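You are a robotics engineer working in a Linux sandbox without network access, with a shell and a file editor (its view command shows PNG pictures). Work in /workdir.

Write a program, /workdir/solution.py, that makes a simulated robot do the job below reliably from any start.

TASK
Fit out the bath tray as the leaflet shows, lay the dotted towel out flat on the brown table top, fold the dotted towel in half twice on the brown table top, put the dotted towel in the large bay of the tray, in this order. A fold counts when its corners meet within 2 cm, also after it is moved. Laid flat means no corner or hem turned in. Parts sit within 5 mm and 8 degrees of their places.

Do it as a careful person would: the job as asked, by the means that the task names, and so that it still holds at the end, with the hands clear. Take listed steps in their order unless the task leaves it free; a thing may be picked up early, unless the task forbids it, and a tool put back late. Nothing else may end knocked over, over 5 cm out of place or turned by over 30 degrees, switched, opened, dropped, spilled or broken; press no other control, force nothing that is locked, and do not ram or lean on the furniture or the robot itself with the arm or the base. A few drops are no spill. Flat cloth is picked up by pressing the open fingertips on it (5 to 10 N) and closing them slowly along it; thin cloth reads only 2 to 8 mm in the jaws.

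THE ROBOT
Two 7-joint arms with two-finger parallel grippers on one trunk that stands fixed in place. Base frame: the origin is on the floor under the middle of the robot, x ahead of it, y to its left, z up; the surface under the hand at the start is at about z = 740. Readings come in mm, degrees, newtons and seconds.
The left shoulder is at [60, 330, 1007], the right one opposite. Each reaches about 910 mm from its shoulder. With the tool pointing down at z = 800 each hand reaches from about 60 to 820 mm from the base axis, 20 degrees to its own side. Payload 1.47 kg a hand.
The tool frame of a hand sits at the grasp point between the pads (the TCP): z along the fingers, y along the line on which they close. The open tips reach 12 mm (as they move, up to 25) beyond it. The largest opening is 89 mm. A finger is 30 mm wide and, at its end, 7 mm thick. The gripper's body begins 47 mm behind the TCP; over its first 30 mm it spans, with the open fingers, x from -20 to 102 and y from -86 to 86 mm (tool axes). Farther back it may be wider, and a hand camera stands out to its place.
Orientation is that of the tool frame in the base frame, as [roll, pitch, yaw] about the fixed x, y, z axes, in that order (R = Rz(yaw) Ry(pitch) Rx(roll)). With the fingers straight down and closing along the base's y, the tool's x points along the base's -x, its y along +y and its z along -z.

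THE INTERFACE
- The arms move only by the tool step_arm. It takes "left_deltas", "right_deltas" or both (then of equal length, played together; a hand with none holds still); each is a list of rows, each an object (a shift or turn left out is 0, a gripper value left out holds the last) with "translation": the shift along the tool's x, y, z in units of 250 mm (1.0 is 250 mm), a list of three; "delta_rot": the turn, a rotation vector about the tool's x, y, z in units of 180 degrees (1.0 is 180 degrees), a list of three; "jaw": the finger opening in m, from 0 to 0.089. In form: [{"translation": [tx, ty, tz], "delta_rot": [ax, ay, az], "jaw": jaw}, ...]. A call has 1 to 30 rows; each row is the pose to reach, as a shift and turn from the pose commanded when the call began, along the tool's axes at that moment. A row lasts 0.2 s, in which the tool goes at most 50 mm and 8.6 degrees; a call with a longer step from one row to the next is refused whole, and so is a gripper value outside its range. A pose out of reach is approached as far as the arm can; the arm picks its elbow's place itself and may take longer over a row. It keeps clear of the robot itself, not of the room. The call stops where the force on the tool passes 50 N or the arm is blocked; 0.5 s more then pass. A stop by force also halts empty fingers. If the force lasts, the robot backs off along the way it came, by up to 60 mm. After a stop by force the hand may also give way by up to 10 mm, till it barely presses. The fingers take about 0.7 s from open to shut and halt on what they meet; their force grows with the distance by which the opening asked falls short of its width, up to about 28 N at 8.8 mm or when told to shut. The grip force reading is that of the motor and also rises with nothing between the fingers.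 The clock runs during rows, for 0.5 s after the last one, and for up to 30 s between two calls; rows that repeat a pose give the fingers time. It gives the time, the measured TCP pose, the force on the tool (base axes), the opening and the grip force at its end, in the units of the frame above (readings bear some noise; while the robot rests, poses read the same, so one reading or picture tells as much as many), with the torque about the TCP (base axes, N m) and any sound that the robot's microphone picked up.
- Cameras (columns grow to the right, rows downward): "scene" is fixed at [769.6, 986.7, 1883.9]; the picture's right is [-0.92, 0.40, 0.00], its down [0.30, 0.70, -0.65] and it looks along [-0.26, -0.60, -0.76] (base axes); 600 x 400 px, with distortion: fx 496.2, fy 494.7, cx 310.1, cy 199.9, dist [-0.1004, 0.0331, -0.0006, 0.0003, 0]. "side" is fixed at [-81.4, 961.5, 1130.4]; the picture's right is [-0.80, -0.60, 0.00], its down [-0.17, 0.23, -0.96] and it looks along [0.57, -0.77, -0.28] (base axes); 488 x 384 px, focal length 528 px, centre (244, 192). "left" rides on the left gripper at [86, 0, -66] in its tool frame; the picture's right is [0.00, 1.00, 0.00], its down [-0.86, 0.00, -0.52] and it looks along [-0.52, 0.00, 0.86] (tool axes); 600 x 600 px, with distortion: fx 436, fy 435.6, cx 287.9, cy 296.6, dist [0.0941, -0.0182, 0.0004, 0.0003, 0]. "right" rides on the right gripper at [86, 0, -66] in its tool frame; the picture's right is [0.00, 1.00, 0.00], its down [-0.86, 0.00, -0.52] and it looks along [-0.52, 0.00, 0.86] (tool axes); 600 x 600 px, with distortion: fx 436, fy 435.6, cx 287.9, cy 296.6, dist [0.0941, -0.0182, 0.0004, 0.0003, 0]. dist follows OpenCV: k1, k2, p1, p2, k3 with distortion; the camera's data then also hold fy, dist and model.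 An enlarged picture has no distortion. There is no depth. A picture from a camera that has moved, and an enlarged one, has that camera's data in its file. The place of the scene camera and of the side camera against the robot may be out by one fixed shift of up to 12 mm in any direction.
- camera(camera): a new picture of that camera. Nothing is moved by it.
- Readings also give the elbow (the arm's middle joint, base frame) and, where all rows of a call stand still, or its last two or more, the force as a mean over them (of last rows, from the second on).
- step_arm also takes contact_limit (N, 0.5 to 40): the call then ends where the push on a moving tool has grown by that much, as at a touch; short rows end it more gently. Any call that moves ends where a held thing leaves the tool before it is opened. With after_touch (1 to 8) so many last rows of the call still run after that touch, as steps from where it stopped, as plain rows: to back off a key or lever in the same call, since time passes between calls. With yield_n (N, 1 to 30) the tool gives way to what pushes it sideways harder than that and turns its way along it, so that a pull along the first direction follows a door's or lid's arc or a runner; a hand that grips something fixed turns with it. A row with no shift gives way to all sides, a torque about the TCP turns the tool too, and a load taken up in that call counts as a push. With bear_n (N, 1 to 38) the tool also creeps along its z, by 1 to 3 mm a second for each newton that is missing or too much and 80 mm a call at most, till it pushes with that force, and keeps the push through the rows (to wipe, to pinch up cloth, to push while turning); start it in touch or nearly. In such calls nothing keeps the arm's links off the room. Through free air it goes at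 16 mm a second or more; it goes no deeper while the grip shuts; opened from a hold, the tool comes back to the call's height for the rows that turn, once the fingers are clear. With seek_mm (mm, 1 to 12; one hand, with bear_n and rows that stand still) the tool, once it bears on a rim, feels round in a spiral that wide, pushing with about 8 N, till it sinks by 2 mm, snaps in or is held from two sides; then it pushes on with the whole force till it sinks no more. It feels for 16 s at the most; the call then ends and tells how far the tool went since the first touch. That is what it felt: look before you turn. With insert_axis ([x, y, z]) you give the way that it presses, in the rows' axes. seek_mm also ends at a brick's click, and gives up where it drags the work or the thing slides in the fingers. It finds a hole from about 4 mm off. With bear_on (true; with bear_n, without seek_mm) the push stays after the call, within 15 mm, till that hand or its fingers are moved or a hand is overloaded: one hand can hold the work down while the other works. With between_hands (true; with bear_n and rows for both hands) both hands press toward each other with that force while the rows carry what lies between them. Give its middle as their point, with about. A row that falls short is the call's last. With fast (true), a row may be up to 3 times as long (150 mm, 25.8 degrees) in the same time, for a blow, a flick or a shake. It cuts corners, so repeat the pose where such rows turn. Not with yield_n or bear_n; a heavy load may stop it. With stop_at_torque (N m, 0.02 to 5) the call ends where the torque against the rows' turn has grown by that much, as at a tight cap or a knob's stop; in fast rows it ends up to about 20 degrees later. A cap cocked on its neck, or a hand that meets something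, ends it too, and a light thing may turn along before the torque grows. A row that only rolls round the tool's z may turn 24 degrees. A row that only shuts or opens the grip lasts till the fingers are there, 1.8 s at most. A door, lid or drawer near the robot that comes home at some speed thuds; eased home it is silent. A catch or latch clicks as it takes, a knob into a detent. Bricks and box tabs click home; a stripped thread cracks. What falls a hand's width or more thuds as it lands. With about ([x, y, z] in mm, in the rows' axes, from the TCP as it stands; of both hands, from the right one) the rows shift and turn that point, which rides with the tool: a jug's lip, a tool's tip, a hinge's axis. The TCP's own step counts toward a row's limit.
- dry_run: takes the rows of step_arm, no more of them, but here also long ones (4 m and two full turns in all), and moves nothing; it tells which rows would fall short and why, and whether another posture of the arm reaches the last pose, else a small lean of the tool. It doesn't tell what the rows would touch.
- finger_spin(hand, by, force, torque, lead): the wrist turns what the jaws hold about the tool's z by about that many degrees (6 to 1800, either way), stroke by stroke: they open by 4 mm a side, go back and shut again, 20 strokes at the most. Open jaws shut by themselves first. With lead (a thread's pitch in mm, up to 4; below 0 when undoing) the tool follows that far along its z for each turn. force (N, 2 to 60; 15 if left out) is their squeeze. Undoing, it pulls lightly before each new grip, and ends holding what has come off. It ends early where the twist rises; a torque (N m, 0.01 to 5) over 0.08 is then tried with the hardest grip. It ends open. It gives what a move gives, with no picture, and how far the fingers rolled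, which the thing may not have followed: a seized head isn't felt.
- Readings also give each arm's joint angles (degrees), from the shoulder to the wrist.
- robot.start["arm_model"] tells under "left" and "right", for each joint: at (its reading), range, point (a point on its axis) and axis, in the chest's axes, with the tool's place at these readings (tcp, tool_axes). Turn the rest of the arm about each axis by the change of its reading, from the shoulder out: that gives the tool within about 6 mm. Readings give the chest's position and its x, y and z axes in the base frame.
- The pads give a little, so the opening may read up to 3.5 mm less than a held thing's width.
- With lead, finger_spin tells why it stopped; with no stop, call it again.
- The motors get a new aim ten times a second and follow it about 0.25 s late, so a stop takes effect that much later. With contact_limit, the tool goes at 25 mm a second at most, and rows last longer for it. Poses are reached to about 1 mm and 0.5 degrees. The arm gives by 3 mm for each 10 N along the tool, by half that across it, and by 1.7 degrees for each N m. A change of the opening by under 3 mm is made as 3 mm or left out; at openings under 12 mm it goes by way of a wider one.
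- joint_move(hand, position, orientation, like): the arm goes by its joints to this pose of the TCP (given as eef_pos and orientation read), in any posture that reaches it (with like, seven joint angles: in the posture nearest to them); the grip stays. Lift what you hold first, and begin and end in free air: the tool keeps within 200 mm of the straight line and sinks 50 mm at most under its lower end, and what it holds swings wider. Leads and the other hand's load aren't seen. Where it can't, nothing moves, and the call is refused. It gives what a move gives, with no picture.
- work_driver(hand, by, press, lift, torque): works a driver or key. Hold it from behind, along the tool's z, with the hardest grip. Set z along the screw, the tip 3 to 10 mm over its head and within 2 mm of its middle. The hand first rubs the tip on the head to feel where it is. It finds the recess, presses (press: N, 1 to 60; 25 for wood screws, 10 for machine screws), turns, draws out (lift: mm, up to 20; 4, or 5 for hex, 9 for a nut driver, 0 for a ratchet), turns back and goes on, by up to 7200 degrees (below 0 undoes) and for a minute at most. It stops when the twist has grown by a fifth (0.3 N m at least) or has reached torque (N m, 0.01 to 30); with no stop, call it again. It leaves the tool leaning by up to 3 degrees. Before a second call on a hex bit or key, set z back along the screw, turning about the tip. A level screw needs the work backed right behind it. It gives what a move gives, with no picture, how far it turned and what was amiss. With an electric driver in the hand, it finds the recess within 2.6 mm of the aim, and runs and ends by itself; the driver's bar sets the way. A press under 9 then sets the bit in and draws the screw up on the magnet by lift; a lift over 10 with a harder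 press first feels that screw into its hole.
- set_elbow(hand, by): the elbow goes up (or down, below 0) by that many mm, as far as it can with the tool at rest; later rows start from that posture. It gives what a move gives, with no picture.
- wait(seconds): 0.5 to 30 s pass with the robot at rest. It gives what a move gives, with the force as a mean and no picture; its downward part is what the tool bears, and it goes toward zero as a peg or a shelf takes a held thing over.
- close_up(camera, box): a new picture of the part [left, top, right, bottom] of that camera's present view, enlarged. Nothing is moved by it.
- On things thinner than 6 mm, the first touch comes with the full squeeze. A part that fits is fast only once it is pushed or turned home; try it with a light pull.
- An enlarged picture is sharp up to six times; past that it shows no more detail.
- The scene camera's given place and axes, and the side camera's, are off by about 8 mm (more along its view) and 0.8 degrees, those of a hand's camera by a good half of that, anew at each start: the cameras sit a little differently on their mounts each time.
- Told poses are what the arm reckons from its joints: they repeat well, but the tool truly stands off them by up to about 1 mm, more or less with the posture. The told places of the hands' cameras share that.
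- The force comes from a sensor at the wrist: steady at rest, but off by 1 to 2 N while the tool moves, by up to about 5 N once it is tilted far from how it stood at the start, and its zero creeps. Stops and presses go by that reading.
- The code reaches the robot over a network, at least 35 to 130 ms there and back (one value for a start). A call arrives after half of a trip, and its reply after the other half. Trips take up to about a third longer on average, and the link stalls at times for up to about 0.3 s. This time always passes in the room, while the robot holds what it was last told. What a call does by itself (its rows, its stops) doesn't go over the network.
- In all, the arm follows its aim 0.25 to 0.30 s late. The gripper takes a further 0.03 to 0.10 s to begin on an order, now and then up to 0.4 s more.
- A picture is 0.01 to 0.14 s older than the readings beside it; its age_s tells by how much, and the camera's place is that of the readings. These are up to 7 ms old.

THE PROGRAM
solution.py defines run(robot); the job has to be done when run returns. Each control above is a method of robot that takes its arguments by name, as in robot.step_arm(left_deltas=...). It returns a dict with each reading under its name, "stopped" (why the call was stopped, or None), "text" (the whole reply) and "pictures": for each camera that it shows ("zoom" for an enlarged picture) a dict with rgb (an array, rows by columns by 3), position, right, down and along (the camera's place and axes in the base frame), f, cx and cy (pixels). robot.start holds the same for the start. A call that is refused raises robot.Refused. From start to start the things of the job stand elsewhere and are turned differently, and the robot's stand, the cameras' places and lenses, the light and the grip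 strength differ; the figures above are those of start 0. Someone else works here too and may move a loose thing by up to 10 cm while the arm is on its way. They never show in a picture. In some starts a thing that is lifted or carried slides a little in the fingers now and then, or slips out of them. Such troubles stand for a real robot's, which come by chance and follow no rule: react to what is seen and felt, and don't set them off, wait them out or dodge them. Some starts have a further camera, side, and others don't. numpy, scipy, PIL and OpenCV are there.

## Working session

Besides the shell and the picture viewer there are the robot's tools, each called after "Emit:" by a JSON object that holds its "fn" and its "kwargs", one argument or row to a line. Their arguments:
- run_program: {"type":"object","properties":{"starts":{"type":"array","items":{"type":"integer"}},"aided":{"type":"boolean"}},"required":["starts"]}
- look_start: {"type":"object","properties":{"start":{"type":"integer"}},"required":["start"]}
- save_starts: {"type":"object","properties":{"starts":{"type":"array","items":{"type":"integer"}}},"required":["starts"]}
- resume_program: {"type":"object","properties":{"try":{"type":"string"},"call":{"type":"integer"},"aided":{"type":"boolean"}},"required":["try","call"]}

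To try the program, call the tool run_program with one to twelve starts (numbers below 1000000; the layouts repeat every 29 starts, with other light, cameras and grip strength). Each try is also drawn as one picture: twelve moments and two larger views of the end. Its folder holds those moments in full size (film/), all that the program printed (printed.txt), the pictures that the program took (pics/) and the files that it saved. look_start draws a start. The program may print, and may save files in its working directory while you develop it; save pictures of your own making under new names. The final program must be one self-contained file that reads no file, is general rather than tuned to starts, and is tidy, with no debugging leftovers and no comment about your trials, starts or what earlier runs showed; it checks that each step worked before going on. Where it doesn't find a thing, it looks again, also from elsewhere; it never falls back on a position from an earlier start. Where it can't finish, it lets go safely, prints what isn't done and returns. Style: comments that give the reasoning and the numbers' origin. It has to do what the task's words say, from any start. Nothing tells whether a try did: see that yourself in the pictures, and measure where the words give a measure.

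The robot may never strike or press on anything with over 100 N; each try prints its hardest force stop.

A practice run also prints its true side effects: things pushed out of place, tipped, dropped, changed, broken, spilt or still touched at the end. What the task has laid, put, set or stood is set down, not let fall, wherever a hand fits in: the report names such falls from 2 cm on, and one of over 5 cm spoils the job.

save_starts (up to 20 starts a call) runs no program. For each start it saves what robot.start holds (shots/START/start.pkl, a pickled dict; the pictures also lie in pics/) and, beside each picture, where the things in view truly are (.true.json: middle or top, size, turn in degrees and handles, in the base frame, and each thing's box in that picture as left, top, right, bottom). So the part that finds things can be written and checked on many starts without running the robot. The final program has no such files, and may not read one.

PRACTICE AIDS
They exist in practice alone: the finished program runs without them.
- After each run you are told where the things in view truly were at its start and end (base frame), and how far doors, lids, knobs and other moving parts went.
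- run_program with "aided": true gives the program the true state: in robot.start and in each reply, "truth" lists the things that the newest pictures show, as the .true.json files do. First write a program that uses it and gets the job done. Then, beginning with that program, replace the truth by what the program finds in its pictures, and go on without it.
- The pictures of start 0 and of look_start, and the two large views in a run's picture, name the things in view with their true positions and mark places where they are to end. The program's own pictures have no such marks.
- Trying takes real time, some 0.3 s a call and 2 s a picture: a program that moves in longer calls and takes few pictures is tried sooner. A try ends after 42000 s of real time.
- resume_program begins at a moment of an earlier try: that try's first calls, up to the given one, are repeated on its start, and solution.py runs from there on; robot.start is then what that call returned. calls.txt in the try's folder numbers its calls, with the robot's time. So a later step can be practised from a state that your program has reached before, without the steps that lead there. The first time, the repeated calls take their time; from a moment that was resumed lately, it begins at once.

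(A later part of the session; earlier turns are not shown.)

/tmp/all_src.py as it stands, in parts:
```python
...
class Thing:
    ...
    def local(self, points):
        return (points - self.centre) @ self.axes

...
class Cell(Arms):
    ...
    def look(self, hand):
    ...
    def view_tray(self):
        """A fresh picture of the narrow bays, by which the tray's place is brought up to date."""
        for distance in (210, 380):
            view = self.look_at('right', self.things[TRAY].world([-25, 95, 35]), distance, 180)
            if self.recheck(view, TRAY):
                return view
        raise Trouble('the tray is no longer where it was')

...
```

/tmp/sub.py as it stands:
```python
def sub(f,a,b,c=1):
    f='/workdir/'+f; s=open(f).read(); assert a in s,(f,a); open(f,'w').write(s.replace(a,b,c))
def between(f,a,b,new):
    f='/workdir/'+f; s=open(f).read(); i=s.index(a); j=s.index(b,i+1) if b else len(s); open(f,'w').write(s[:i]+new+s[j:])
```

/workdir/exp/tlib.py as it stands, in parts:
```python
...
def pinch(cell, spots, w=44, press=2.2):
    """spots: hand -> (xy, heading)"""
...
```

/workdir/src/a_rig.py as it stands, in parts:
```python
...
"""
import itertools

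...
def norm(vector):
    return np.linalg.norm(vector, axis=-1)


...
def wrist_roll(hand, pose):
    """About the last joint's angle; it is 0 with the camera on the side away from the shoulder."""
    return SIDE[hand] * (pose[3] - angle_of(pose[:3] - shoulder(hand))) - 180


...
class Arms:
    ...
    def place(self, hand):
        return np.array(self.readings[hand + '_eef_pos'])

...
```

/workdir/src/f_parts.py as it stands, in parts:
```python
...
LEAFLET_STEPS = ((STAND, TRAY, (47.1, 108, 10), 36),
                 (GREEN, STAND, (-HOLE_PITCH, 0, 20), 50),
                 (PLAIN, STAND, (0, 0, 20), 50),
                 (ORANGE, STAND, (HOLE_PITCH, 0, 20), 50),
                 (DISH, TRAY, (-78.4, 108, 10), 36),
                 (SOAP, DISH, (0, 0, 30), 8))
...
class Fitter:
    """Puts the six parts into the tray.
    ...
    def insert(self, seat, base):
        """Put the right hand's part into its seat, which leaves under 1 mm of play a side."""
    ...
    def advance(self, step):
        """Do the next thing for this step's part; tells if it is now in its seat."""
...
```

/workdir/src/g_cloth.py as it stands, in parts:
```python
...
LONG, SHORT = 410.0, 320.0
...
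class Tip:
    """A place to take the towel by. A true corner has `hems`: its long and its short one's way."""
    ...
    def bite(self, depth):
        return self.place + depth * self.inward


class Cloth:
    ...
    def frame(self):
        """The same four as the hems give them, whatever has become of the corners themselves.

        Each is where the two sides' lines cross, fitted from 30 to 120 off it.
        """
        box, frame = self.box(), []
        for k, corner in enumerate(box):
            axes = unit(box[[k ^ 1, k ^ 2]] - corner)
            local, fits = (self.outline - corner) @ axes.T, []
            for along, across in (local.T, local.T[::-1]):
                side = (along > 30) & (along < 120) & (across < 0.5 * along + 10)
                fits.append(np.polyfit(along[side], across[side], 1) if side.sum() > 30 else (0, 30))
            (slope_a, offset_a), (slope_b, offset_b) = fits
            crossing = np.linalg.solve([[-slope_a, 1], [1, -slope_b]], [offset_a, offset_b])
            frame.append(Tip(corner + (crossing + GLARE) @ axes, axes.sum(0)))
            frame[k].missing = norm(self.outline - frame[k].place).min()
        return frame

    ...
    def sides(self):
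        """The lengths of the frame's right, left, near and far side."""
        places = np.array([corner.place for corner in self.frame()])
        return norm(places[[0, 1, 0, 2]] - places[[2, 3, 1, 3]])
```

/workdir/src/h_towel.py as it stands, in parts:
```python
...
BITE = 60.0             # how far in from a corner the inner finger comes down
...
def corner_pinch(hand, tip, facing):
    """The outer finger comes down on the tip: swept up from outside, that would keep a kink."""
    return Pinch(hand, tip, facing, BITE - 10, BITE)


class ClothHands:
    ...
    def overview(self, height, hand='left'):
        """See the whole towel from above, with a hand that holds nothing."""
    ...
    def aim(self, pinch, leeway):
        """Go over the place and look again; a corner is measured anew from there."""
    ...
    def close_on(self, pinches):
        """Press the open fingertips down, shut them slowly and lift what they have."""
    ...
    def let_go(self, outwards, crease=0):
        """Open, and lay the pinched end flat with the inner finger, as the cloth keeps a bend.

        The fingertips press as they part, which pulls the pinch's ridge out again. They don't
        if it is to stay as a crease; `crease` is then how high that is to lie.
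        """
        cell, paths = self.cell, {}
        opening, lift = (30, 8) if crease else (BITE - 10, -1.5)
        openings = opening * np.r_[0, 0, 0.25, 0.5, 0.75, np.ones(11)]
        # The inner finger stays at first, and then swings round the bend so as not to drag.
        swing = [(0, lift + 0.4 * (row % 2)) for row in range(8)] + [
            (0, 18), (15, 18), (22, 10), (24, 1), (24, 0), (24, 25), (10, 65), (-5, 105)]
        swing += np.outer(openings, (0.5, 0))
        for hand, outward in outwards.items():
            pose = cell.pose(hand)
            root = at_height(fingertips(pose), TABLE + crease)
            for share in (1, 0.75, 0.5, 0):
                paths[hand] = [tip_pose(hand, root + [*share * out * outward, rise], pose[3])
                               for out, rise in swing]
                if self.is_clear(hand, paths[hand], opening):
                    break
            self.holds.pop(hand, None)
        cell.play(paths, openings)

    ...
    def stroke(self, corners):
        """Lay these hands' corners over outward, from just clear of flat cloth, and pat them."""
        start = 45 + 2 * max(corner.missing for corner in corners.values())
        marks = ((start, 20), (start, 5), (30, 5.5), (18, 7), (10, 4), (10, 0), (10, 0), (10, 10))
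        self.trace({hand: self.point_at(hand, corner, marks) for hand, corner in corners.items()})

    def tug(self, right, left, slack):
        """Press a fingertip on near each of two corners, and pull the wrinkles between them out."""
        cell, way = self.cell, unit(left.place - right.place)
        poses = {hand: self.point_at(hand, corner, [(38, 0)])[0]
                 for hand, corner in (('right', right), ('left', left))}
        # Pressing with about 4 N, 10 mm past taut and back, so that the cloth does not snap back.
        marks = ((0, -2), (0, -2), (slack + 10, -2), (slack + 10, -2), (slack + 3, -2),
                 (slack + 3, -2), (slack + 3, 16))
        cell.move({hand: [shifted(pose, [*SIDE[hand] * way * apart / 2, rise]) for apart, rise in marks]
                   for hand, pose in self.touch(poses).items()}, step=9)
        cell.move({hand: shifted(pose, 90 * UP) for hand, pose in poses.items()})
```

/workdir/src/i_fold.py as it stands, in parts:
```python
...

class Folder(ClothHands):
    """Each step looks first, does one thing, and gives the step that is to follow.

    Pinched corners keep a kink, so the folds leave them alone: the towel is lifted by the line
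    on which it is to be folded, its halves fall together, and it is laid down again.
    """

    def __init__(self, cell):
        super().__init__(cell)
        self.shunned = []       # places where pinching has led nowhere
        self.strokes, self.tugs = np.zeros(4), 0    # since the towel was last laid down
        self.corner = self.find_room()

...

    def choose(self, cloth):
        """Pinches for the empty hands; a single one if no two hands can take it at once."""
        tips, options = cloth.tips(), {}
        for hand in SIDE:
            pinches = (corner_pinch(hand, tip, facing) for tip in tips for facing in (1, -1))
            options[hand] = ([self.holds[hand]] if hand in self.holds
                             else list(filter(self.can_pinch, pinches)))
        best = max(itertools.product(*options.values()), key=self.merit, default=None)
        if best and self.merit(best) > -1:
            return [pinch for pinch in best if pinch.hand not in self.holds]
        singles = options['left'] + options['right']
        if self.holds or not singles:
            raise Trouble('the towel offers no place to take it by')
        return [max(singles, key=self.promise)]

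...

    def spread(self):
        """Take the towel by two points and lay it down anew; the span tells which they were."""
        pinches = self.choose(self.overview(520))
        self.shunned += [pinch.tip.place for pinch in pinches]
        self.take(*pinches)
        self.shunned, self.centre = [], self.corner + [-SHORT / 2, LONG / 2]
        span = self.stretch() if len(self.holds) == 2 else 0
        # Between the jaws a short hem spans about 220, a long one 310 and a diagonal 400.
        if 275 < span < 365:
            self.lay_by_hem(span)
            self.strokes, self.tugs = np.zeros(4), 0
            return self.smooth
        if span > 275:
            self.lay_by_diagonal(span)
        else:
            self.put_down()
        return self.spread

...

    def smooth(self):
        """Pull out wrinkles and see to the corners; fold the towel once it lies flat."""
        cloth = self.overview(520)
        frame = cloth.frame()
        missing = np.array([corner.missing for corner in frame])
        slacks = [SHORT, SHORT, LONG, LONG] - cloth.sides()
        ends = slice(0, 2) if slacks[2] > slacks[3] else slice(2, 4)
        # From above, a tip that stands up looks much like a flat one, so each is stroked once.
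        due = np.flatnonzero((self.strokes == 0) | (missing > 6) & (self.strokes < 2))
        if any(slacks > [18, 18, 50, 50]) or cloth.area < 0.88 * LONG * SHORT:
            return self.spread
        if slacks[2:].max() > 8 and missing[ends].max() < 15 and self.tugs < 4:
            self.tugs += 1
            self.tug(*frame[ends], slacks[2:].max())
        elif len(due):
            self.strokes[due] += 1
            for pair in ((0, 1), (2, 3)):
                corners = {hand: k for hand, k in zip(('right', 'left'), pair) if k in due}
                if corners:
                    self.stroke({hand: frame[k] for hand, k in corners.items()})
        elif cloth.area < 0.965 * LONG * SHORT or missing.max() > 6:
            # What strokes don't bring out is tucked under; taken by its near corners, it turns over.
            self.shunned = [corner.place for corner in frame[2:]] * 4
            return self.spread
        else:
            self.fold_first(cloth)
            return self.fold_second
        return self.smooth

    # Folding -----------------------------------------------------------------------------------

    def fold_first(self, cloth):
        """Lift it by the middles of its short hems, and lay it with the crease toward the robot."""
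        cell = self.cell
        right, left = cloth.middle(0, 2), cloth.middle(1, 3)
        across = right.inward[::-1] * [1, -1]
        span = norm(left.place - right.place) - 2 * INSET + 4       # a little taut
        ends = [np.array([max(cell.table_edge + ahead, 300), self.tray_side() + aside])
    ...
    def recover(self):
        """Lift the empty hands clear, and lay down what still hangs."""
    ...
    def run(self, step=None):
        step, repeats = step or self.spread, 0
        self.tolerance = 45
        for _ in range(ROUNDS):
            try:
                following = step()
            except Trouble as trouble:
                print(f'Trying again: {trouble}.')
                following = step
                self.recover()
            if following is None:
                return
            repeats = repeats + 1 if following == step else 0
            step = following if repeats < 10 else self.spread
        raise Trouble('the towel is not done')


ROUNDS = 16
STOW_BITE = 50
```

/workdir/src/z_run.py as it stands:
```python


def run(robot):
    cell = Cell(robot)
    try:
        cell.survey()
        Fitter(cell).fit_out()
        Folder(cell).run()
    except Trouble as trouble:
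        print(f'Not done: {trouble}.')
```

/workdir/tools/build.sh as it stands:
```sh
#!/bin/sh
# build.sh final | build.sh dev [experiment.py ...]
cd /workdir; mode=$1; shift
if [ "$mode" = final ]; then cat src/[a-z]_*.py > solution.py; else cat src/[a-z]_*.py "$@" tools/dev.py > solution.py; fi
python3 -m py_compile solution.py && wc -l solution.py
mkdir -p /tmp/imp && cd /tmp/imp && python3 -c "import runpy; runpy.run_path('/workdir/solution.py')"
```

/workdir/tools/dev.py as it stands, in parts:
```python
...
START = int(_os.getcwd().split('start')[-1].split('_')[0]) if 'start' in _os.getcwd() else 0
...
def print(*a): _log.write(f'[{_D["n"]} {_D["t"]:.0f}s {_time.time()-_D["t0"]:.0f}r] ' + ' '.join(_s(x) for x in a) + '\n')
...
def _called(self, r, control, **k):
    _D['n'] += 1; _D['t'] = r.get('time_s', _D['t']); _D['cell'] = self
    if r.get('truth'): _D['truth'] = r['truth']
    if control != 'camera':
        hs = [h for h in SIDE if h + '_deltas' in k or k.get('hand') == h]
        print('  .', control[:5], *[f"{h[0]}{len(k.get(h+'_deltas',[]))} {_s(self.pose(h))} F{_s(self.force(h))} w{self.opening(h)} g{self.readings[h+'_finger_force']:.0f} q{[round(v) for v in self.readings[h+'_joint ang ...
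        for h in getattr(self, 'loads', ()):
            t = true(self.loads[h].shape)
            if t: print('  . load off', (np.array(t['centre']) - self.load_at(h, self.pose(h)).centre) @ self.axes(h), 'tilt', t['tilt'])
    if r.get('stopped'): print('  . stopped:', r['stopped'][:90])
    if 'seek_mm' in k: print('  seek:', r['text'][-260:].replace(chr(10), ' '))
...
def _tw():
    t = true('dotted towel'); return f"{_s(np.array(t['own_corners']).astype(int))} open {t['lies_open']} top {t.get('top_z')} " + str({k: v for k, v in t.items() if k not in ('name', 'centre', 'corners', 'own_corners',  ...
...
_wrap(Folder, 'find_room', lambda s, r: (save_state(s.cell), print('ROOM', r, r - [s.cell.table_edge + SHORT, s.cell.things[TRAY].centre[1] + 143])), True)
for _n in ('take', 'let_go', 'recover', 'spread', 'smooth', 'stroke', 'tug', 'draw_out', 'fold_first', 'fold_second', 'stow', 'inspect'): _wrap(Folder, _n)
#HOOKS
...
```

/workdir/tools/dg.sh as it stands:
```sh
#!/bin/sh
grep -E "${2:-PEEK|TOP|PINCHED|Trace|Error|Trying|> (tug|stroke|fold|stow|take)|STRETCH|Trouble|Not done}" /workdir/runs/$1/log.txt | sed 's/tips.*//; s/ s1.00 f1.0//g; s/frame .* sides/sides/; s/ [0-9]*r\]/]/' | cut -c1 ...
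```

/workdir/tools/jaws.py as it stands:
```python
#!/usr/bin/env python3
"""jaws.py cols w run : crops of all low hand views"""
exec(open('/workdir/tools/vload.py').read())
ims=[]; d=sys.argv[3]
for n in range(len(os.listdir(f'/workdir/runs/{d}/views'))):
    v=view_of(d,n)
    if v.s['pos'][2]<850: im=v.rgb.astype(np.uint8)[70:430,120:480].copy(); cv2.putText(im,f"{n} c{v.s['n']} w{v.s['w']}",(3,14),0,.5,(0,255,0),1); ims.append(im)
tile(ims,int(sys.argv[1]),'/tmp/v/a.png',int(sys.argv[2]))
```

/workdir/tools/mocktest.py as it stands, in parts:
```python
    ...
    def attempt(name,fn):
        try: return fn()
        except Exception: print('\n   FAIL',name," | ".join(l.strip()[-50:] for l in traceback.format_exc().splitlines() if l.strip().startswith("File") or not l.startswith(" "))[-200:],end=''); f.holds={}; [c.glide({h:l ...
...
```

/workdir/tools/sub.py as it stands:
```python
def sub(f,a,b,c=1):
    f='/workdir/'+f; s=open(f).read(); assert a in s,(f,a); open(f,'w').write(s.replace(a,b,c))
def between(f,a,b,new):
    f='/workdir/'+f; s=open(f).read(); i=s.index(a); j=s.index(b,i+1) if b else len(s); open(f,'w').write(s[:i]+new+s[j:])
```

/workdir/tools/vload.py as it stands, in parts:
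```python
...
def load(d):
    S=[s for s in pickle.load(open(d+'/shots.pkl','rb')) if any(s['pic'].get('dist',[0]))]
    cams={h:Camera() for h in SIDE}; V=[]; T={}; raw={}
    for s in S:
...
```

View /tmp/v/a.png

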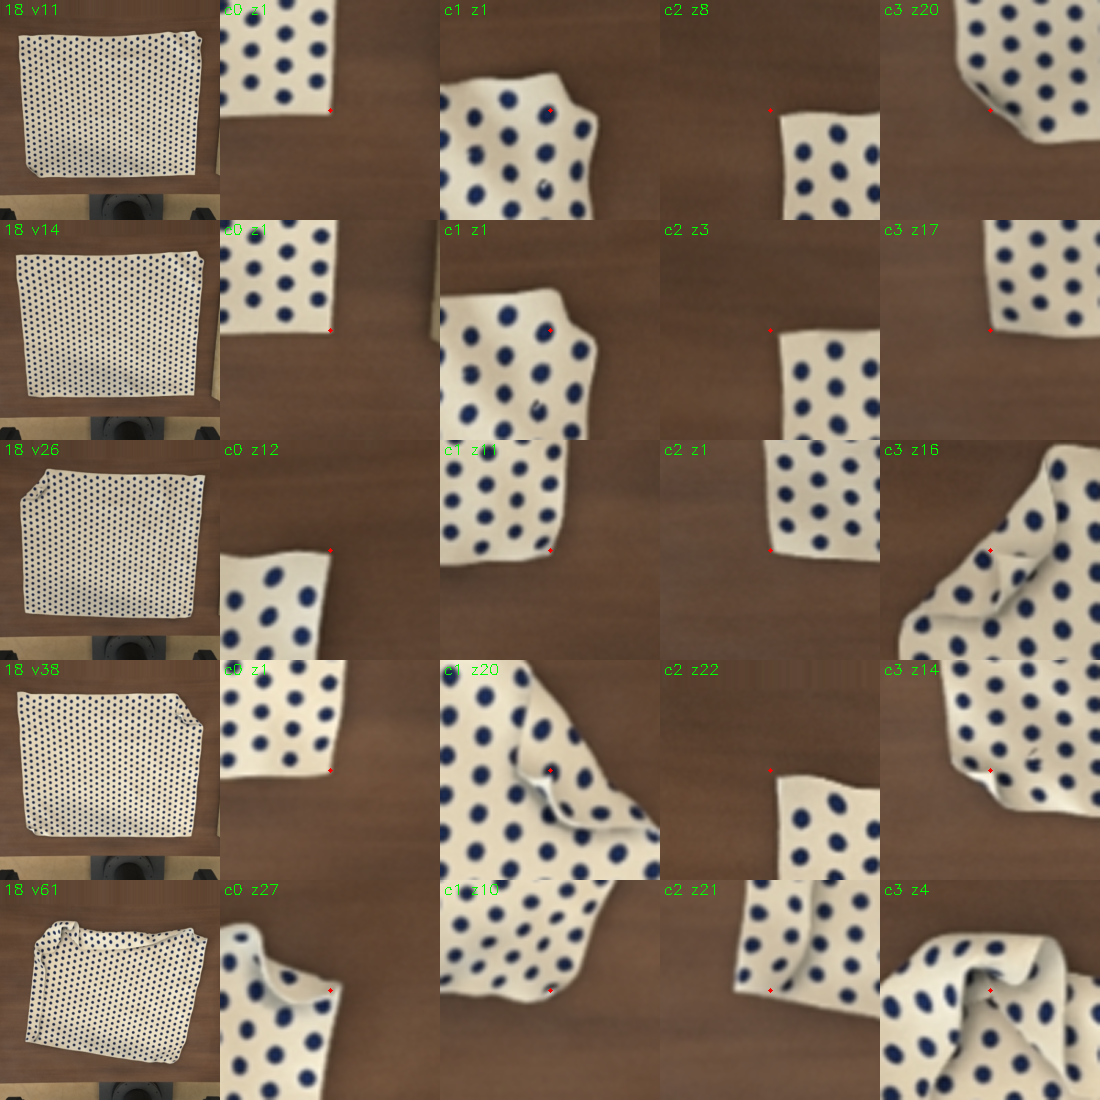

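```bash
cd /workdir; cat src/f_parts.py; sed -n 1,146p src/b_models.py | grep -n "BAY_FLOOR\|^class\|^[A-Z]* =\|    def " 
```

```text
# ---------------------------------------------------------------------------------------------
# Fitting out the tray
# ---------------------------------------------------------------------------------------------

# The leaflet's steps in its order: the part, what it goes into, where its middle then is in
# that thing's axes, and how deep it goes in.
LEAFLET_STEPS = ((STAND, TRAY, (47.1, 108, 10), 36),
                 (GREEN, STAND, (-HOLE_PITCH, 0, 20), 50),
                 (PLAIN, STAND, (0, 0, 20), 50),
                 (ORANGE, STAND, (HOLE_PITCH, 0, 20), 50),
                 (DISH, TRAY, (-78.4, 108, 10), 36),
                 (SOAP, DISH, (0, 0, 30), 8))

# How far below a part's top the fingertips go. It leaves some 22 mm of pad for a part that
# slides; the price is that the part sinks the last 2 to 10 mm into its seat by itself.
GRIP_DEPTH = {STAND: 23, DISH: 23, SOAP: 21, GREEN: 48, PLAIN: 48, ORANGE: 48}
HELD = (1, 1, 4, 0.3, 1.5, 0.5)         # how far a part may be from where the jaws took it
LOOSE = (5, 5, 8, 4, 4, 4)              # lets a part that sits badly show it


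def carried(hand, grasp, part, goal):
    """The pose at which a part, taken with this grasp, stands at the goal."""
    spin = goal.axes @ part.axes.T
    place = goal.centre + spin @ (grasp[:3] - part.centre)
    return in_range(hand, pose_from(place, spin @ tool_axes(grasp), 0))


def backed_off(pose, distance):
    return shifted(pose, -distance * tool_axes(pose)[:, 2])


def hover_over(grasp):
    """Above the grasp, with the open fingertips higher than any part."""
    pose = backed_off(grasp, 45)
    return lifted_to(pose, max(pose[2], TABLE + 135))


class Fitter:
    """Puts the six parts into the tray.

    Only the right hand reaches the tray and mostly only the left one the parts, so the left
    hand sets each part down where the right one can take it.
    """

    def __init__(self, cell):
        self.cell = cell

    # Planning ----------------------------------------------------------------------------------

    def awkwardness(self, hand, pose, shape, points):
        """A cost for having the open hand round a part at this pose; infinite if it cannot be."""
        if not (reachable(hand, pose) and reachable(hand, shifted(hover_over(pose), 70 * UP))):
            return np.inf
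        opening = shape.size[1] + 14
        gap = min(clearance(pose, opening, points), clearance(hover_over(pose), OPEN, points),
                  clearance(pose, opening, self.cell.leaflet) - 10)
        on_cloth = clearance(pose, opening, self.cell.heap) < 3
        return np.inf if gap < 2 else (3 * max(14 - gap, 0) + 25 * on_cloth
                                       + 0.08 * abs(wrist_roll(hand, pose)))

    def grasps(self, hand, part, may_lean):
        """Costs and poses for taking an upright part across its width, cheapest first."""
        shape = part.shape
        points = self.cell.obstacles(shape)
        headings = part.yaw + np.arange(0, 360, shape.period or 15)
        pitches = (0, 12, -12, 24, -24, 36, -36) if may_lean else [0]
        rolls = (0, 8, -8, 16, -16, 24, -24) if may_lean and shape.period else [0]
        offsets = (0, 24, -24) if shape is STAND else [0]
        found = []
        for heading, pitch, roll, offset in grid(headings, pitches, rolls, offsets):
            axes = turn(UP * heading) @ turn([roll, 0, 0]) @ tool_axes([0, 0, 0, 0, pitch, 0])
            pad = part.world([offset, 0, shape.size[2] / 2 - GRIP_DEPTH[shape] + 6])
            if shape in (STAND, DISH) and may_lean:
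                pad[2] -= 8         # room to spare on the table, for the higher of two tilted pads
            place = pad - axes[:, 2] * (tip_length(shape.size[1]) - 6)
            pose = in_range(hand, pose_from(place, axes, 0))
            cost = self.awkwardness(hand, pose, shape, points)
            if cost < np.inf:
                found.append((cost + abs(pitch) + 2 * abs(roll) + abs(offset) / 2, pose))
        return sorted(found, key=lambda pair: pair[0])[:12]

    def cheapest(self, hand, grasps, part, goals, points):
        """The best pair of a grasp and one of these goals, or None."""
        best = (np.inf, None)
        for (cost, grasp), goal in itertools.product(grasps, goals):
            if cost < best[0]:
                put = carried(hand, grasp, part, goal)
                cost += self.awkwardness(hand, put, part.shape, points)
                best = min(best, (cost, (grasp, goal)), key=lambda pair: pair[0])
        return best[1]

    def plan_fitting(self, part, seat, base):
        goals = [seat.moved(0, UP * spin) for spin in range(0, 360, part.shape.period or 15)]
        points = self.cell.obstacles(part.shape, base, TRAY)
        return self.cheapest('right', self.grasps('right', part, False)[:4], part, goals, points)

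    def free_places(self, shape, *hands):
        """Ways to stand a part on bare table within reach of these hands, roomiest first."""
        cell = self.cell
        points = np.vstack([cell.obstacles(shape), cell.heap])
        tree = cKDTree(points[:, :2])
        spots = grid(np.arange(max(cell.table_edge + 45, 300), 720, 15), np.arange(-240, 600, 15))
        for hand in hands:
            spots = spots[norm(spots - shoulder(hand)[:2]) < 670]
        room = np.minimum(tree.query(spots)[0], spots[:, 0] - cell.table_edge + 10)
        merit = np.minimum(room, 115) - 0.04 * norm(spots - cell.things[TRAY].centre[:2])
        for spot in spots[np.argsort(-merit)[:60]]:
            for yaw in sorted(range(-150, 181, 30), key=abs):
                place = Thing.on_table(shape, spot, turn(UP * yaw))
                outline = place.skin[:, :2]
                if tree.query(outline)[0].min() > 14 and outline[:, 0].min() > cell.table_edge + 15:
                    yield place

    def plan_hand_over(self, part, seat, base):
        points = self.cell.obstacles(part.shape)
        for hand in SIDE:
            grasps = self.grasps(hand, part, True)
            for place in self.free_places(part.shape, hand, 'right') if grasps else ():
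                plan = self.cheapest(hand, grasps, part, [place], points)
                if plan and self.plan_fitting(place, seat, base):
                    return hand, *plan
        raise Trouble(f'no hand can take the {part.shape.name} where it stands')

    # Handling ----------------------------------------------------------------------------------

    def pick(self, hand, part, grasp):
        """Look once more from just above, then take the part and lift it."""
        cell, shape = self.cell, part.shape
        cell.park(OTHER[hand])
        cell.travel(hand, hover_over(grasp), OPEN)
        if not cell.recheck(cell.look(hand), shape):
            del cell.things[shape]
            raise Trouble(f'the {shape.name} is no longer where it was')
        seen = cell.things[shape]
        if norm(seen.skin - part.skin).max() > 10:
            raise Trouble(f'the {shape.name} has moved')
        grasp, width = carried(hand, grasp, part, seen), shape.size[1]
        points = np.vstack([cell.obstacles(shape), cell.heap])
        opening = next((width + spare for spare in (30, 22) if
                        clearance(grasp, width + spare, points) > 4), width + 14)
        cell.grip(opening, hand)
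        cell.move({hand: backed_off(grasp, GRIP_DEPTH[shape] + 18)})
        if cell.glide({hand: grasp}, step=5, contact_limit=8):
            raise Trouble(f'the fingers met something on their way round the {shape.name}')
        cell.grip(0, hand)
        if not -5 < cell.opening(hand) - width < 9:
            raise Trouble(f'the jaws did not close on the {shape.name}')
        self.note_grip(hand, cell.things.pop(shape))
        cell.move({hand: shifted(cell.pose(hand), 25 * UP)})

    def note_grip(self, hand, part):
        """The jaws centre a part between them, and square a flat-sided one to themselves."""
        axes = self.cell.axes(hand)
        if part.shape.period:
            part = part.moved(0, UP * wrap(angle_of(axes[:, 1]) - part.yaw, 90))
        centre = (part.centre - self.cell.place(hand)) @ axes
        if abs(axes[2, 1]) < 0.05:
            centre[1] = 0
        self.cell.loads[hand] = Thing(part.shape, centre, axes.T @ part.axes)

    def lower(self, hand, put, step):
        """Lower the load toward `put` till it bears; gives how far above `put` it stopped.

        A stop acts a good row late, and each millimetre too far presses with 3 N.
        """
        heights = np.arange(0, self.cell.place(hand)[2] - put[2] - step / 2, step)[::-1]
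        path = [shifted(put, height * UP) for height in heights]
        self.cell.play({hand: path}, [None] * len(path), contact_limit=5)
        return self.cell.place(hand)[2] - put[2]

    def let_go(self, hand, part):
        """Open a little, rise along the fingers, and note where the part should now be."""
        cell = self.cell
        if cell.opening(hand) < 8:
            raise Trouble(f'the {part.shape.name} slipped out')
        cell.grip(min(cell.opening(hand) + 16, OPEN), hand)
        del cell.loads[hand]
        cell.things[part.shape] = part
        pose = cell.pose(hand)
        cell.move({hand: [backed_off(pose, 45), hover_over(pose)]}, step=25)

    def set_down(self, hand, place):
        cell = self.cell
        put = carried(hand, cell.pose(hand), cell.load_at(hand, cell.pose(hand)), place)
        cell.travel(hand, shifted(put, 25 * UP))
        self.lower(hand, shifted(put, -2 * UP), 2.5)
        self.let_go(hand, place)

    def sight_seat(self, seat, base):
        """Measure the seat and the held part in one picture, so that the camera's error cancels.

        The picture is taken from over the large bay, as the part would hide its seat. Only the
        stand can be measured in the jaws: the other parts are glossy and mirror the tray.
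        """
        cell = self.cell
        holder = cell.things[base]
        put = carried('right', cell.pose('right'), cell.load_at('right', cell.pose('right')), seat)
        cell.travel('right', shifted(put, cell.things[TRAY].axes @ [-10, -65, seat.sunk + 30]))
        view, part = cell.look('right'), cell.load_at('right', cell.pose('right'))
        if part.shape is STAND:
            slid = best_of(confirm(view, part.moved(-slide * UP), 2, freedom=HELD)
                           for slide in (0, 4, 8, 12, 16))
            part = slid if is_sure(slid, 1.5) else part
        seen = confirm(view, holder, 5, cell.covers(base), least=0.1)
        if not is_sure(seen):
            raise Trouble(f'the {base.name} is no longer where it was')
        return part, seat.riding(holder, seen)

    def insert(self, seat, base):
        """Put the right hand's part into its seat, which leaves under 1 mm of play a side."""
        cell = self.cell
        part, seat = self.sight_seat(seat, base)
        put = carried('right', cell.pose('right'), part, seat)
        mouth = put[2] + seat.sunk
        tips_clear = cell.things[base].skin[:, 2].max() + tip_length(cell.opening('right')) + 1
        put = lifted_to(put, max(put[2] - 1, tips_clear))
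        cell.move({'right': lifted_to(put, mouth + 18)})
        # A part that has slid in the jaws reaches the bottom early, by 12 mm at the most.
        deep_enough = min(12, mouth - put[2] - 2)
        if self.lower('right', put, 2.5) > deep_enough:
            cell.call('step_arm', right_deltas=[{}] * 3, bear_n=4, seek_mm=4)
            if self.lower('right', put, 2.5) > 12:
                raise Trouble(f'the {part.shape.name} does not go in')
        self.let_go('right', seat)

    # The steps ---------------------------------------------------------------------------------

    def seat(self, shape, base, place, depth):
        holder = self.cell.things[base]
        return Thing(shape, holder.world(place), holder.axes, depth)

    def is_seated(self, step):
        """Judge from a fresh picture; the task allows 5 mm and 8 degrees."""
        cell, shape = self.cell, step[0]
        view, seat = cell.view_tray(), self.seat(*step)
        part = confirm(view, seat, 8, cell.covers(shape), LOOSE)
        if not cell.recheck(view, shape):
            del cell.things[shape]
        return (is_sure(part, 0.7) and norm(part.centre - seat.centre) < 4.5
                and part.axes[2, 2] > np.cos(np.radians(5)))

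    def find(self, shape):
        for lookouts, hand in itertools.product((LOOKOUTS, MORE_LOOKOUTS), SIDE):
            if self.cell.spot(self.cell.scan(hand, lookouts), shape, UPRIGHT):
                return
        raise Trouble(f'the {shape.name} was not found')

    def advance(self, step):
        """Do the next thing for this step's part; tells if it is now in its seat."""
        shape, base = step[:2]
        if shape not in self.cell.things:
            self.find(shape)
        part, seat = self.cell.things[shape], self.seat(*step)
        plan = self.plan_fitting(part, seat, base)
        if plan:
            self.pick('right', part, plan[0])
            self.insert(plan[1], base)
            return self.is_seated(step)
        hand, grasp, spot = self.plan_hand_over(part, seat, base)
        self.pick(hand, part, grasp)
        self.set_down(hand, spot)
        return False

    def recover(self):
        """Empty the hands and lift them clear."""
        cell = self.cell
        for hand in SIDE:
            if hand in cell.loads and cell.opening(hand) > 8:
                self.set_down(hand, next(self.free_places(cell.loads[hand].shape, hand)))
            cell.loads.pop(hand, None)
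            if cell.place(hand)[2] < TABLE + 130:
                cell.grip(min(cell.opening(hand) + 14, OPEN), hand)
                cell.glide({hand: hover_over(cell.pose(hand))})

    def fit_out(self):
        for step in LEAFLET_STEPS:
            for _ in range(6):
                try:
                    if self.advance(step):
                        break
                except Trouble as trouble:
                    print(f'Trying again: {trouble}.')
                    self.recover()
            else:
                raise Trouble(f'the {step[0].name} is not in its place')
11:WHITE = (-0.20, 0.12, 0.25)
39:class Solid:
42:    def __init__(self, name, size, tint, edges, blocks=(), period=180):
48:    def edges_from(self, eye):
67:class Bottle:
73:    def __init__(self, name, tint):
79:    def edges_from(self, eye):
95:STAND = bridge('bottle stand', 149, 12, 8, 0, None,
97:DISH = bridge('soap dish', 87, 14, 7, 1.2, (-0.40, 0.42, -1.5),
100:SOAP = Solid('soap', (63, 38, 26), (-0.10, -0.35, 0.2), [block_edges(SOAP_BLOCK)], [SOAP_BLOCK])
101:GREEN = Bottle('green bottle', (-0.52, -0.19, -0.7))
102:PLAIN = Bottle('white bottle', WHITE)
103:ORANGE = Bottle('orange bottle', (0.18, -0.62, -0.4))
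108:TRAY = Solid('tray', (261, 286, 42), (-0.05, -0.08, -0.1),
111:BAY_FLOOR, BAY_SIZE = np.array([0, -30, -15.0]), np.array([245, 210])   # of the large bay
112:TRAY.skin = TRAY.skin[(abs(TRAY.skin - BAY_FLOOR)[:, :2] > BAY_SIZE / 2 - 4).any(1)]
115:class Thing:
118:    def __init__(self, shape, centre, axes, sunk=0.0):
123:    def on_table(cls, shape, xy, axes):
127:    def yaw(self):
131:    def skin(self):
134:    def world(self, points):
137:    def local(self, points):
140:    def moved(self, shift, spin=(0, 0, 0)):
143:    def riding(self, before, after):
```

```bash
cd /workdir; python3 - <<'E'
import sys; sys.path.insert(0,'tools')
from sub import *
sub('src/g_cloth.py',"fitted from 30 to 120 off it.","fitted over 90 mm beside what is missing.")
sub('src/g_cloth.py','''            for along, across in (local.T, local.T[::-1]):
                side = (along > 30) & (along < 120) & (across < 0.5 * along + 10)
''','''            start = np.clip(1.5 * norm(local).min() + 8, 30, 90)
            for along, across in (local.T, local.T[::-1]):
                side = (abs(along - start - 45) < 45) & (across < 0.5 * along + 10)
''')
sub('src/h_towel.py',"(BITE - 10, -1.5)","(BITE - 5, -1.5)")
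sub('src/h_towel.py',"    def tug(",'''    def press_out(self, corners):
        """Pinch these hands' corners and let go again, which bends down a tip that stands up."""
        pinches = []
        for hand, corner in corners.items():
            options = filter(self.can_pinch, (corner_pinch(hand, corner, way) for way in (1, -1)))
            pinches += sorted(options, key=lambda pinch: abs(wrist_roll(hand, pinch.pose)))[:1]
        if pinches:
            self.close_on([self.aim(pinch, 25) for pinch in pinches])
            self.let_go({pinch.hand: -pinch.inward for pinch in pinches})

    def tug(''')
between('src/i_fold.py',"    def smooth(","    # Folding ---",'''    def smooth(self):
        """See to the corners and pull out wrinkles; fold the towel once it lies flat."""
        cloth, done = self.overview(520), self.touch_ups
        frame = cloth.frame()
        turned_in = [k for k in range(4) if frame[k].missing > 7.5]
        slacks = [SHORT, SHORT, LONG, LONG] - cloth.sides()
        if slacks.max() > 50 or cloth.area < 0.88 * LONG * SHORT:
            return self.spread
        if any(done.count(k) == 2 for k in turned_in):
            # What strokes don't bring out is tucked under; taken by its near hem, it turns over.
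            return self.spread(frame[:2])
        if turned_in:
            done[:] = [each for each in done if each != 'press'] + turned_in
            for corners in by_hands(frame, turned_in):
                self.stroke(corners)
        elif slacks[:2].max() > 18 or cloth.area < 0.95 * LONG * SHORT:
            return self.spread(frame[2:])
        elif 'press' not in done:
            done.append('press')
            for corners in by_hands(frame, range(4)):
                self.press_out(corners)
        elif slacks[2:].max() > 10 and done.count('tug') < 3:
            done.append('tug')
            self.tug(*(frame[:2] if slacks[2] > slacks[3] else frame[2:]), slacks[2:].max())
        else:
            self.fold_first(cloth)
            return self.fold_second
        return self.smooth

''')
sub('src/i_fold.py',"        self.strokes, self.tugs = np.zeros(4), 0    # since the towel was last laid down\n","        self.touch_ups = []     # what has been tried since the towel was last laid down\n")
sub('src/i_fold.py',"            self.strokes, self.tugs = np.zeros(4), 0\n","            self.touch_ups = []\n")
sub('src/i_fold.py',"class Folder(",'''def by_hands(frame, wanted):
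    """These corners of the frame, the near and then the far ones, each by the hand on its side."""
    for pair in sorted({k // 2 for k in wanted}):
        yield {('right', 'left')[k % 2]: frame[k] for k in wanted if k // 2 == pair}


class Folder(''')
sub('src/i_fold.py','''    def spread(self):
        """Take the towel by two points and lay it down anew; the span tells which they were."""
        pinches = self.choose(self.overview(520))
''','''    def spread(self, corners=()):
        """Take the towel by two points and lay it down anew; the span tells which they were."""
        tips = [Tip(corner.bite(max(corner.missing - 3, 0)), corner.inward) for corner in corners]
        pinches = self.choose(tips or self.overview(520).tips())
''')
sub('src/i_fold.py',"def choose(self, cloth)","def choose(self, tips)")
sub('src/i_fold.py',"tips, options = cloth.tips(), {}","options = {}")
sub('src/i_fold.py',"ROUNDS = 16","ROUNDS = 24")
sub('src/i_fold.py','''                following = step
                self.recover()
''','''                following, repeats = step, repeats + 3
                with contextlib.suppress(Trouble):
                    self.recover()
''')
sub('src/a_rig.py',"import itertools","import contextlib\nimport itertools")
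between('src/f_parts.py',"    def fit_out(",None,'''    def fit(self, step):
        troubled = False
        for _ in range(7):
            try:
                if troubled:
                    self.recover()
                    self.cell.view_tray()
                troubled = False
                if self.advance(step):
                    return True
            except Trouble as trouble:
                print(f'Trying again: {trouble}.')
                troubled = True
        self.recover()
        return False

    def fit_out(self):
        """Follow the leaflet's steps; gives the parts that could not be fitted."""
        left_out = []
        for step in LEAFLET_STEPS:
            if step[1] in left_out or not self.fit(step):
                left_out.append(step[0])
        return left_out
''')
sub('src/z_run.py',"        Fitter(cell).fit_out()\n","""        for shape in Fitter(cell).fit_out():
            print(f'Not done: the {shape.name} is not in its place.')
""")
sub('tools/dev.py',"'stroke',","'stroke', 'press_out',")
E
cat > exp/b1.py <<'E'
_stow = Folder.stow
def stow(self):
    global STOW_BITE
    STOW_BITE = (45, 60, 75)[START % 3]; return _stow(self)
Folder.stow = stow
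_carry = Folder.carry
def carry(self, ways, step=30):
    if len(ways) == 1 and step == 30:
        self.cell.look('right'); _carry(self, ways, step); self.cell.look('right'); print('PEEK laid', _tw())
    else: _carry(self, ways, step)
Folder.carry = carry
E
cat tools/mocktest.py | cut -c1-220; python3 - <<'E'
import pickle
L=pickle.load(open('/workdir/tools/layouts.pkl','rb')); print(type(L)); 
k=list(L)[0] if isinstance(L,dict) else 0
print(str(L[k])[:600])
E
```

```text
exec(open('/workdir/tools/mock.py').read())
import traceback
for k,case in CASES.items():
    if len(sys.argv)>1 and str(k) not in sys.argv[1:]: continue
    r,c=mock_cell(*case); t0=time.time(); f=Folder(c); c.view_tray=lambda: c.look_at('right', c.things[TRAY].world([-25, 95, 35]), 210, 180); print('##',k,case[:2],f.corner,f.corner-case[:2]-[320,0],'cpu %.1f'%(time.time
    r.towel=(f.corner+[-160,205],0.5,r.towel[2]); f.tolerance=45
    def attempt(name,fn):
        try: return fn()
        except Exception: print('\n   FAIL',name," | ".join(l.strip()[-50:] for l in traceback.format_exc().splitlines() if l.strip().startswith("File") or not l.startswith(" "))[-200:],end=''); f.holds={}; [c.glide({h:l
    for sp in (500,370,260):
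        r.spans=[sp]; attempt(f'spread{sp}',f.spread)
    for h,i in (('left',1),('right',0)):
        F=f.overview(520).frame(); c.park('left'); attempt('draw'+h,lambda:(f.take(corner_pinch(h,F[i],SIDE[h])),f.draw_out(h)))
    F=f.overview(520).frame()
    for a,b in SPANS: attempt(f'tug{a}{b}',lambda:f.tug(F[a],F[b],10))
    f.unstroked=[0,1,2,3]; attempt('skim',f.smooth)
    attempt('fold1',lambda:f.fold_first(f.overview(520))); r.towel=(f.centre,0.5,(160,410))
    attempt('fold2',f.fold_second); r.towel=(f.centre,0.5,(160,205))
    attempt('stow',f.stow); r.towel=(f.centre,0.5,(205,160)); attempt('inspect',f.inspect)
    seen={}; [seen.setdefault(l.split()[1],l) for l in r.log if not('gap' in l and ' -90.' in l)]; print(' sim',round(r.t),'cpu',round(time.time()-t0)); [print('   ',l) for l in list(seen.values())[:4]]
<class 'dict'>
{'bottle stand': {'name': 'bottle stand', 'centre': [387.0, 312.0, 765.0], 'size': [52.0, 149.0, 50.0], 'yaw': 120.0, 'tilt': 0, 'foot_top_z': [740.0, 790.0], 'box': [276, -18, 443, 177]}, 'small shampoo bottle': {'name': 'small shampoo bottle', 'centre': [572.0, 503.0, 785.0], 'size': [32.0, 32.0, 90.0], 'yaw': -98.0, 'tilt': 0, 'foot_top_z': [740.0, 830.0], 'box': [527, 264, 601, 350]}, 'small conditioner bottle': {'name': 'small conditioner bottle', 'centre': [422.0, 605.0, 785.0], 'size': [32.0, 32.0, 90.0], 'yaw': 71.0, 'tilt': 0, 'foot_top_z': [740.0, 830.0]}, 'small body wash bottle': {
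```

```bash
cd /workdir; python3 - <<'E'
import sys; sys.path.insert(0,'tools')
from sub import *
sub('tools/mocktest.py',"(500,370,260)","(400,310,220)")
sub('tools/mocktest.py',"in SPANS:","in ((0,1),(2,3)):")
sub('tools/mocktest.py',"f.unstroked=[0,1,2,3]; attempt('skim',f.smooth)","[(attempt('stroke',lambda:f.stroke(cs)),attempt('press',lambda:f.press_out(cs))) for cs in by_hands(F,range(4))]")
E
(timeout 500 python3 tools/mocktest.py 2>&1 | cut -c1-250); python3 - <<'E'
import pickle
L=pickle.load(open('/workdir/tools/layouts.pkl','rb'))
print([(k,int(v['cypress bath tray']['centre'][0]-180),int(v['cypress bath tray']['centre'][1]+143)) for k,v in L.items() if 'cypress bath tray' in v])
E
```

```text
## 0 (295.0, -107.0) [641.  38.] [ 26. 145.] cpu 0.8  sim 366 cpu 15
## 1 (345.0, -157.0) [691. -32.] [ 26. 125.] cpu 0.7  sim 362 cpu 14
## 2 (195.0, -107.0) [549. 138.] [ 34. 245.] cpu 0.6  sim 368 cpu 16
## 3 (345.0, -207.0) [ 683. -162.] [18. 45.] cpu 0.8  sim 374 cpu 14
## 4 (395.0, -257.0) [ 733. -152.] [ 18. 105.] cpu 0.8  sim 365 cpu 15
## 7 (395.0, -257.0) [ 741. -212.] [26. 45.] cpu 0.9  sim 355 cpu 14
## 9 (395.0, -157.0) [ 725. -112.] [10. 45.] cpu 1.0  sim 384 cpu 15
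    call 80 right [ 698.  -87.  764. -135.    0.    0.] gap 2
## 10 (245.0, -257.0) [591.   8.] [ 26. 265.] cpu 0.7  sim 384 cpu 16
    call 83 right [ 564.   33.  764. -135.    0.    0.] gap 2
## 14 (295.0, -207.0) [681. -82.] [ 66. 125.] cpu 0.7  sim 362 cpu 15
## 16 (245.0, -157.0) [599. 108.] [ 34. 265.] cpu 0.7 
   FAIL stroke pt | "/workdir/tools/mocktest.py", line 16, in <lambda> | File "/tmp/all_src.py", line 1699, in stroke | File "/tmp/all_src.py", line 1688, in point_at | Trouble: the right hand cannot get at a corner sim 363 cpu 15
## 17 (395.0, -207.0) [ 741. -122.] [26. 85.] cpu 1.0  sim 365 cpu 14
## 20 (345.0, -207.0) [ 707. -122.] [42. 85.] cpu 0.8  sim 365 cpu 14
## 21 (395.0, -307.0) [ 757. -202.] [ 42. 105.] cpu 0.9  sim 360 cpu 14
## 22 (395.0, -307.0) [ 733. -142.] [ 18. 165.] cpu 0.8  sim 381 cpu 16
## 23 (395.0, -257.0) [ 749. -192.] [34. 65.] cpu 1.0  sim 360 cpu 14
## 24 (395.0, -157.0) [ 741. -112.] [26. 45.] cpu 1.0  sim 361 cpu 14
## 26 (295.0, -207.0) [641.  58.] [ 26. 265.] cpu 0.8  sim 369 cpu 15
[(0, 295, -107), (1, 345, -157), (2, 195, -107), (3, 345, -207), (4, 395, -257), (5, 345, -257), (6, 345, -307), (7, 395, -257), (8, 395, -157), (9, 395, -157), (10, 245, -257), (11, 395, -207), (12, 395, -157), (13, 395, -307), (14, 295, -207), (15, 345, -157), (16, 245, -157), (17, 395, -207), (18, 345, -157), (19, 395, -257), (20, 345, -207), (21, 395, -307), (22, 395, -307), (23, 395, -257), (24, 395, -157), (25, 345, -207), (26, 295, -207), (27, 295, -307), (28, 395, -157)]
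```

```bash
cd /workdir; python3 - <<'E'
import sys; sys.path.insert(0,'tools')
from sub import *
sub('tools/dev.py',"    if r.get('truth'): _D['truth'] = r['truth']\n","    if r.get('truth'): _D['truth'] = r['truth']\n    if _time.time() - _D['t0'] > globals().get('LIMIT', 1e9): raise RuntimeError('dev time limit')\n")
E
echo "LIMIT = 7000" >> exp/b1.py; sh tools/build.sh dev exp/b1.py
```

```text
2168 solution.py
```

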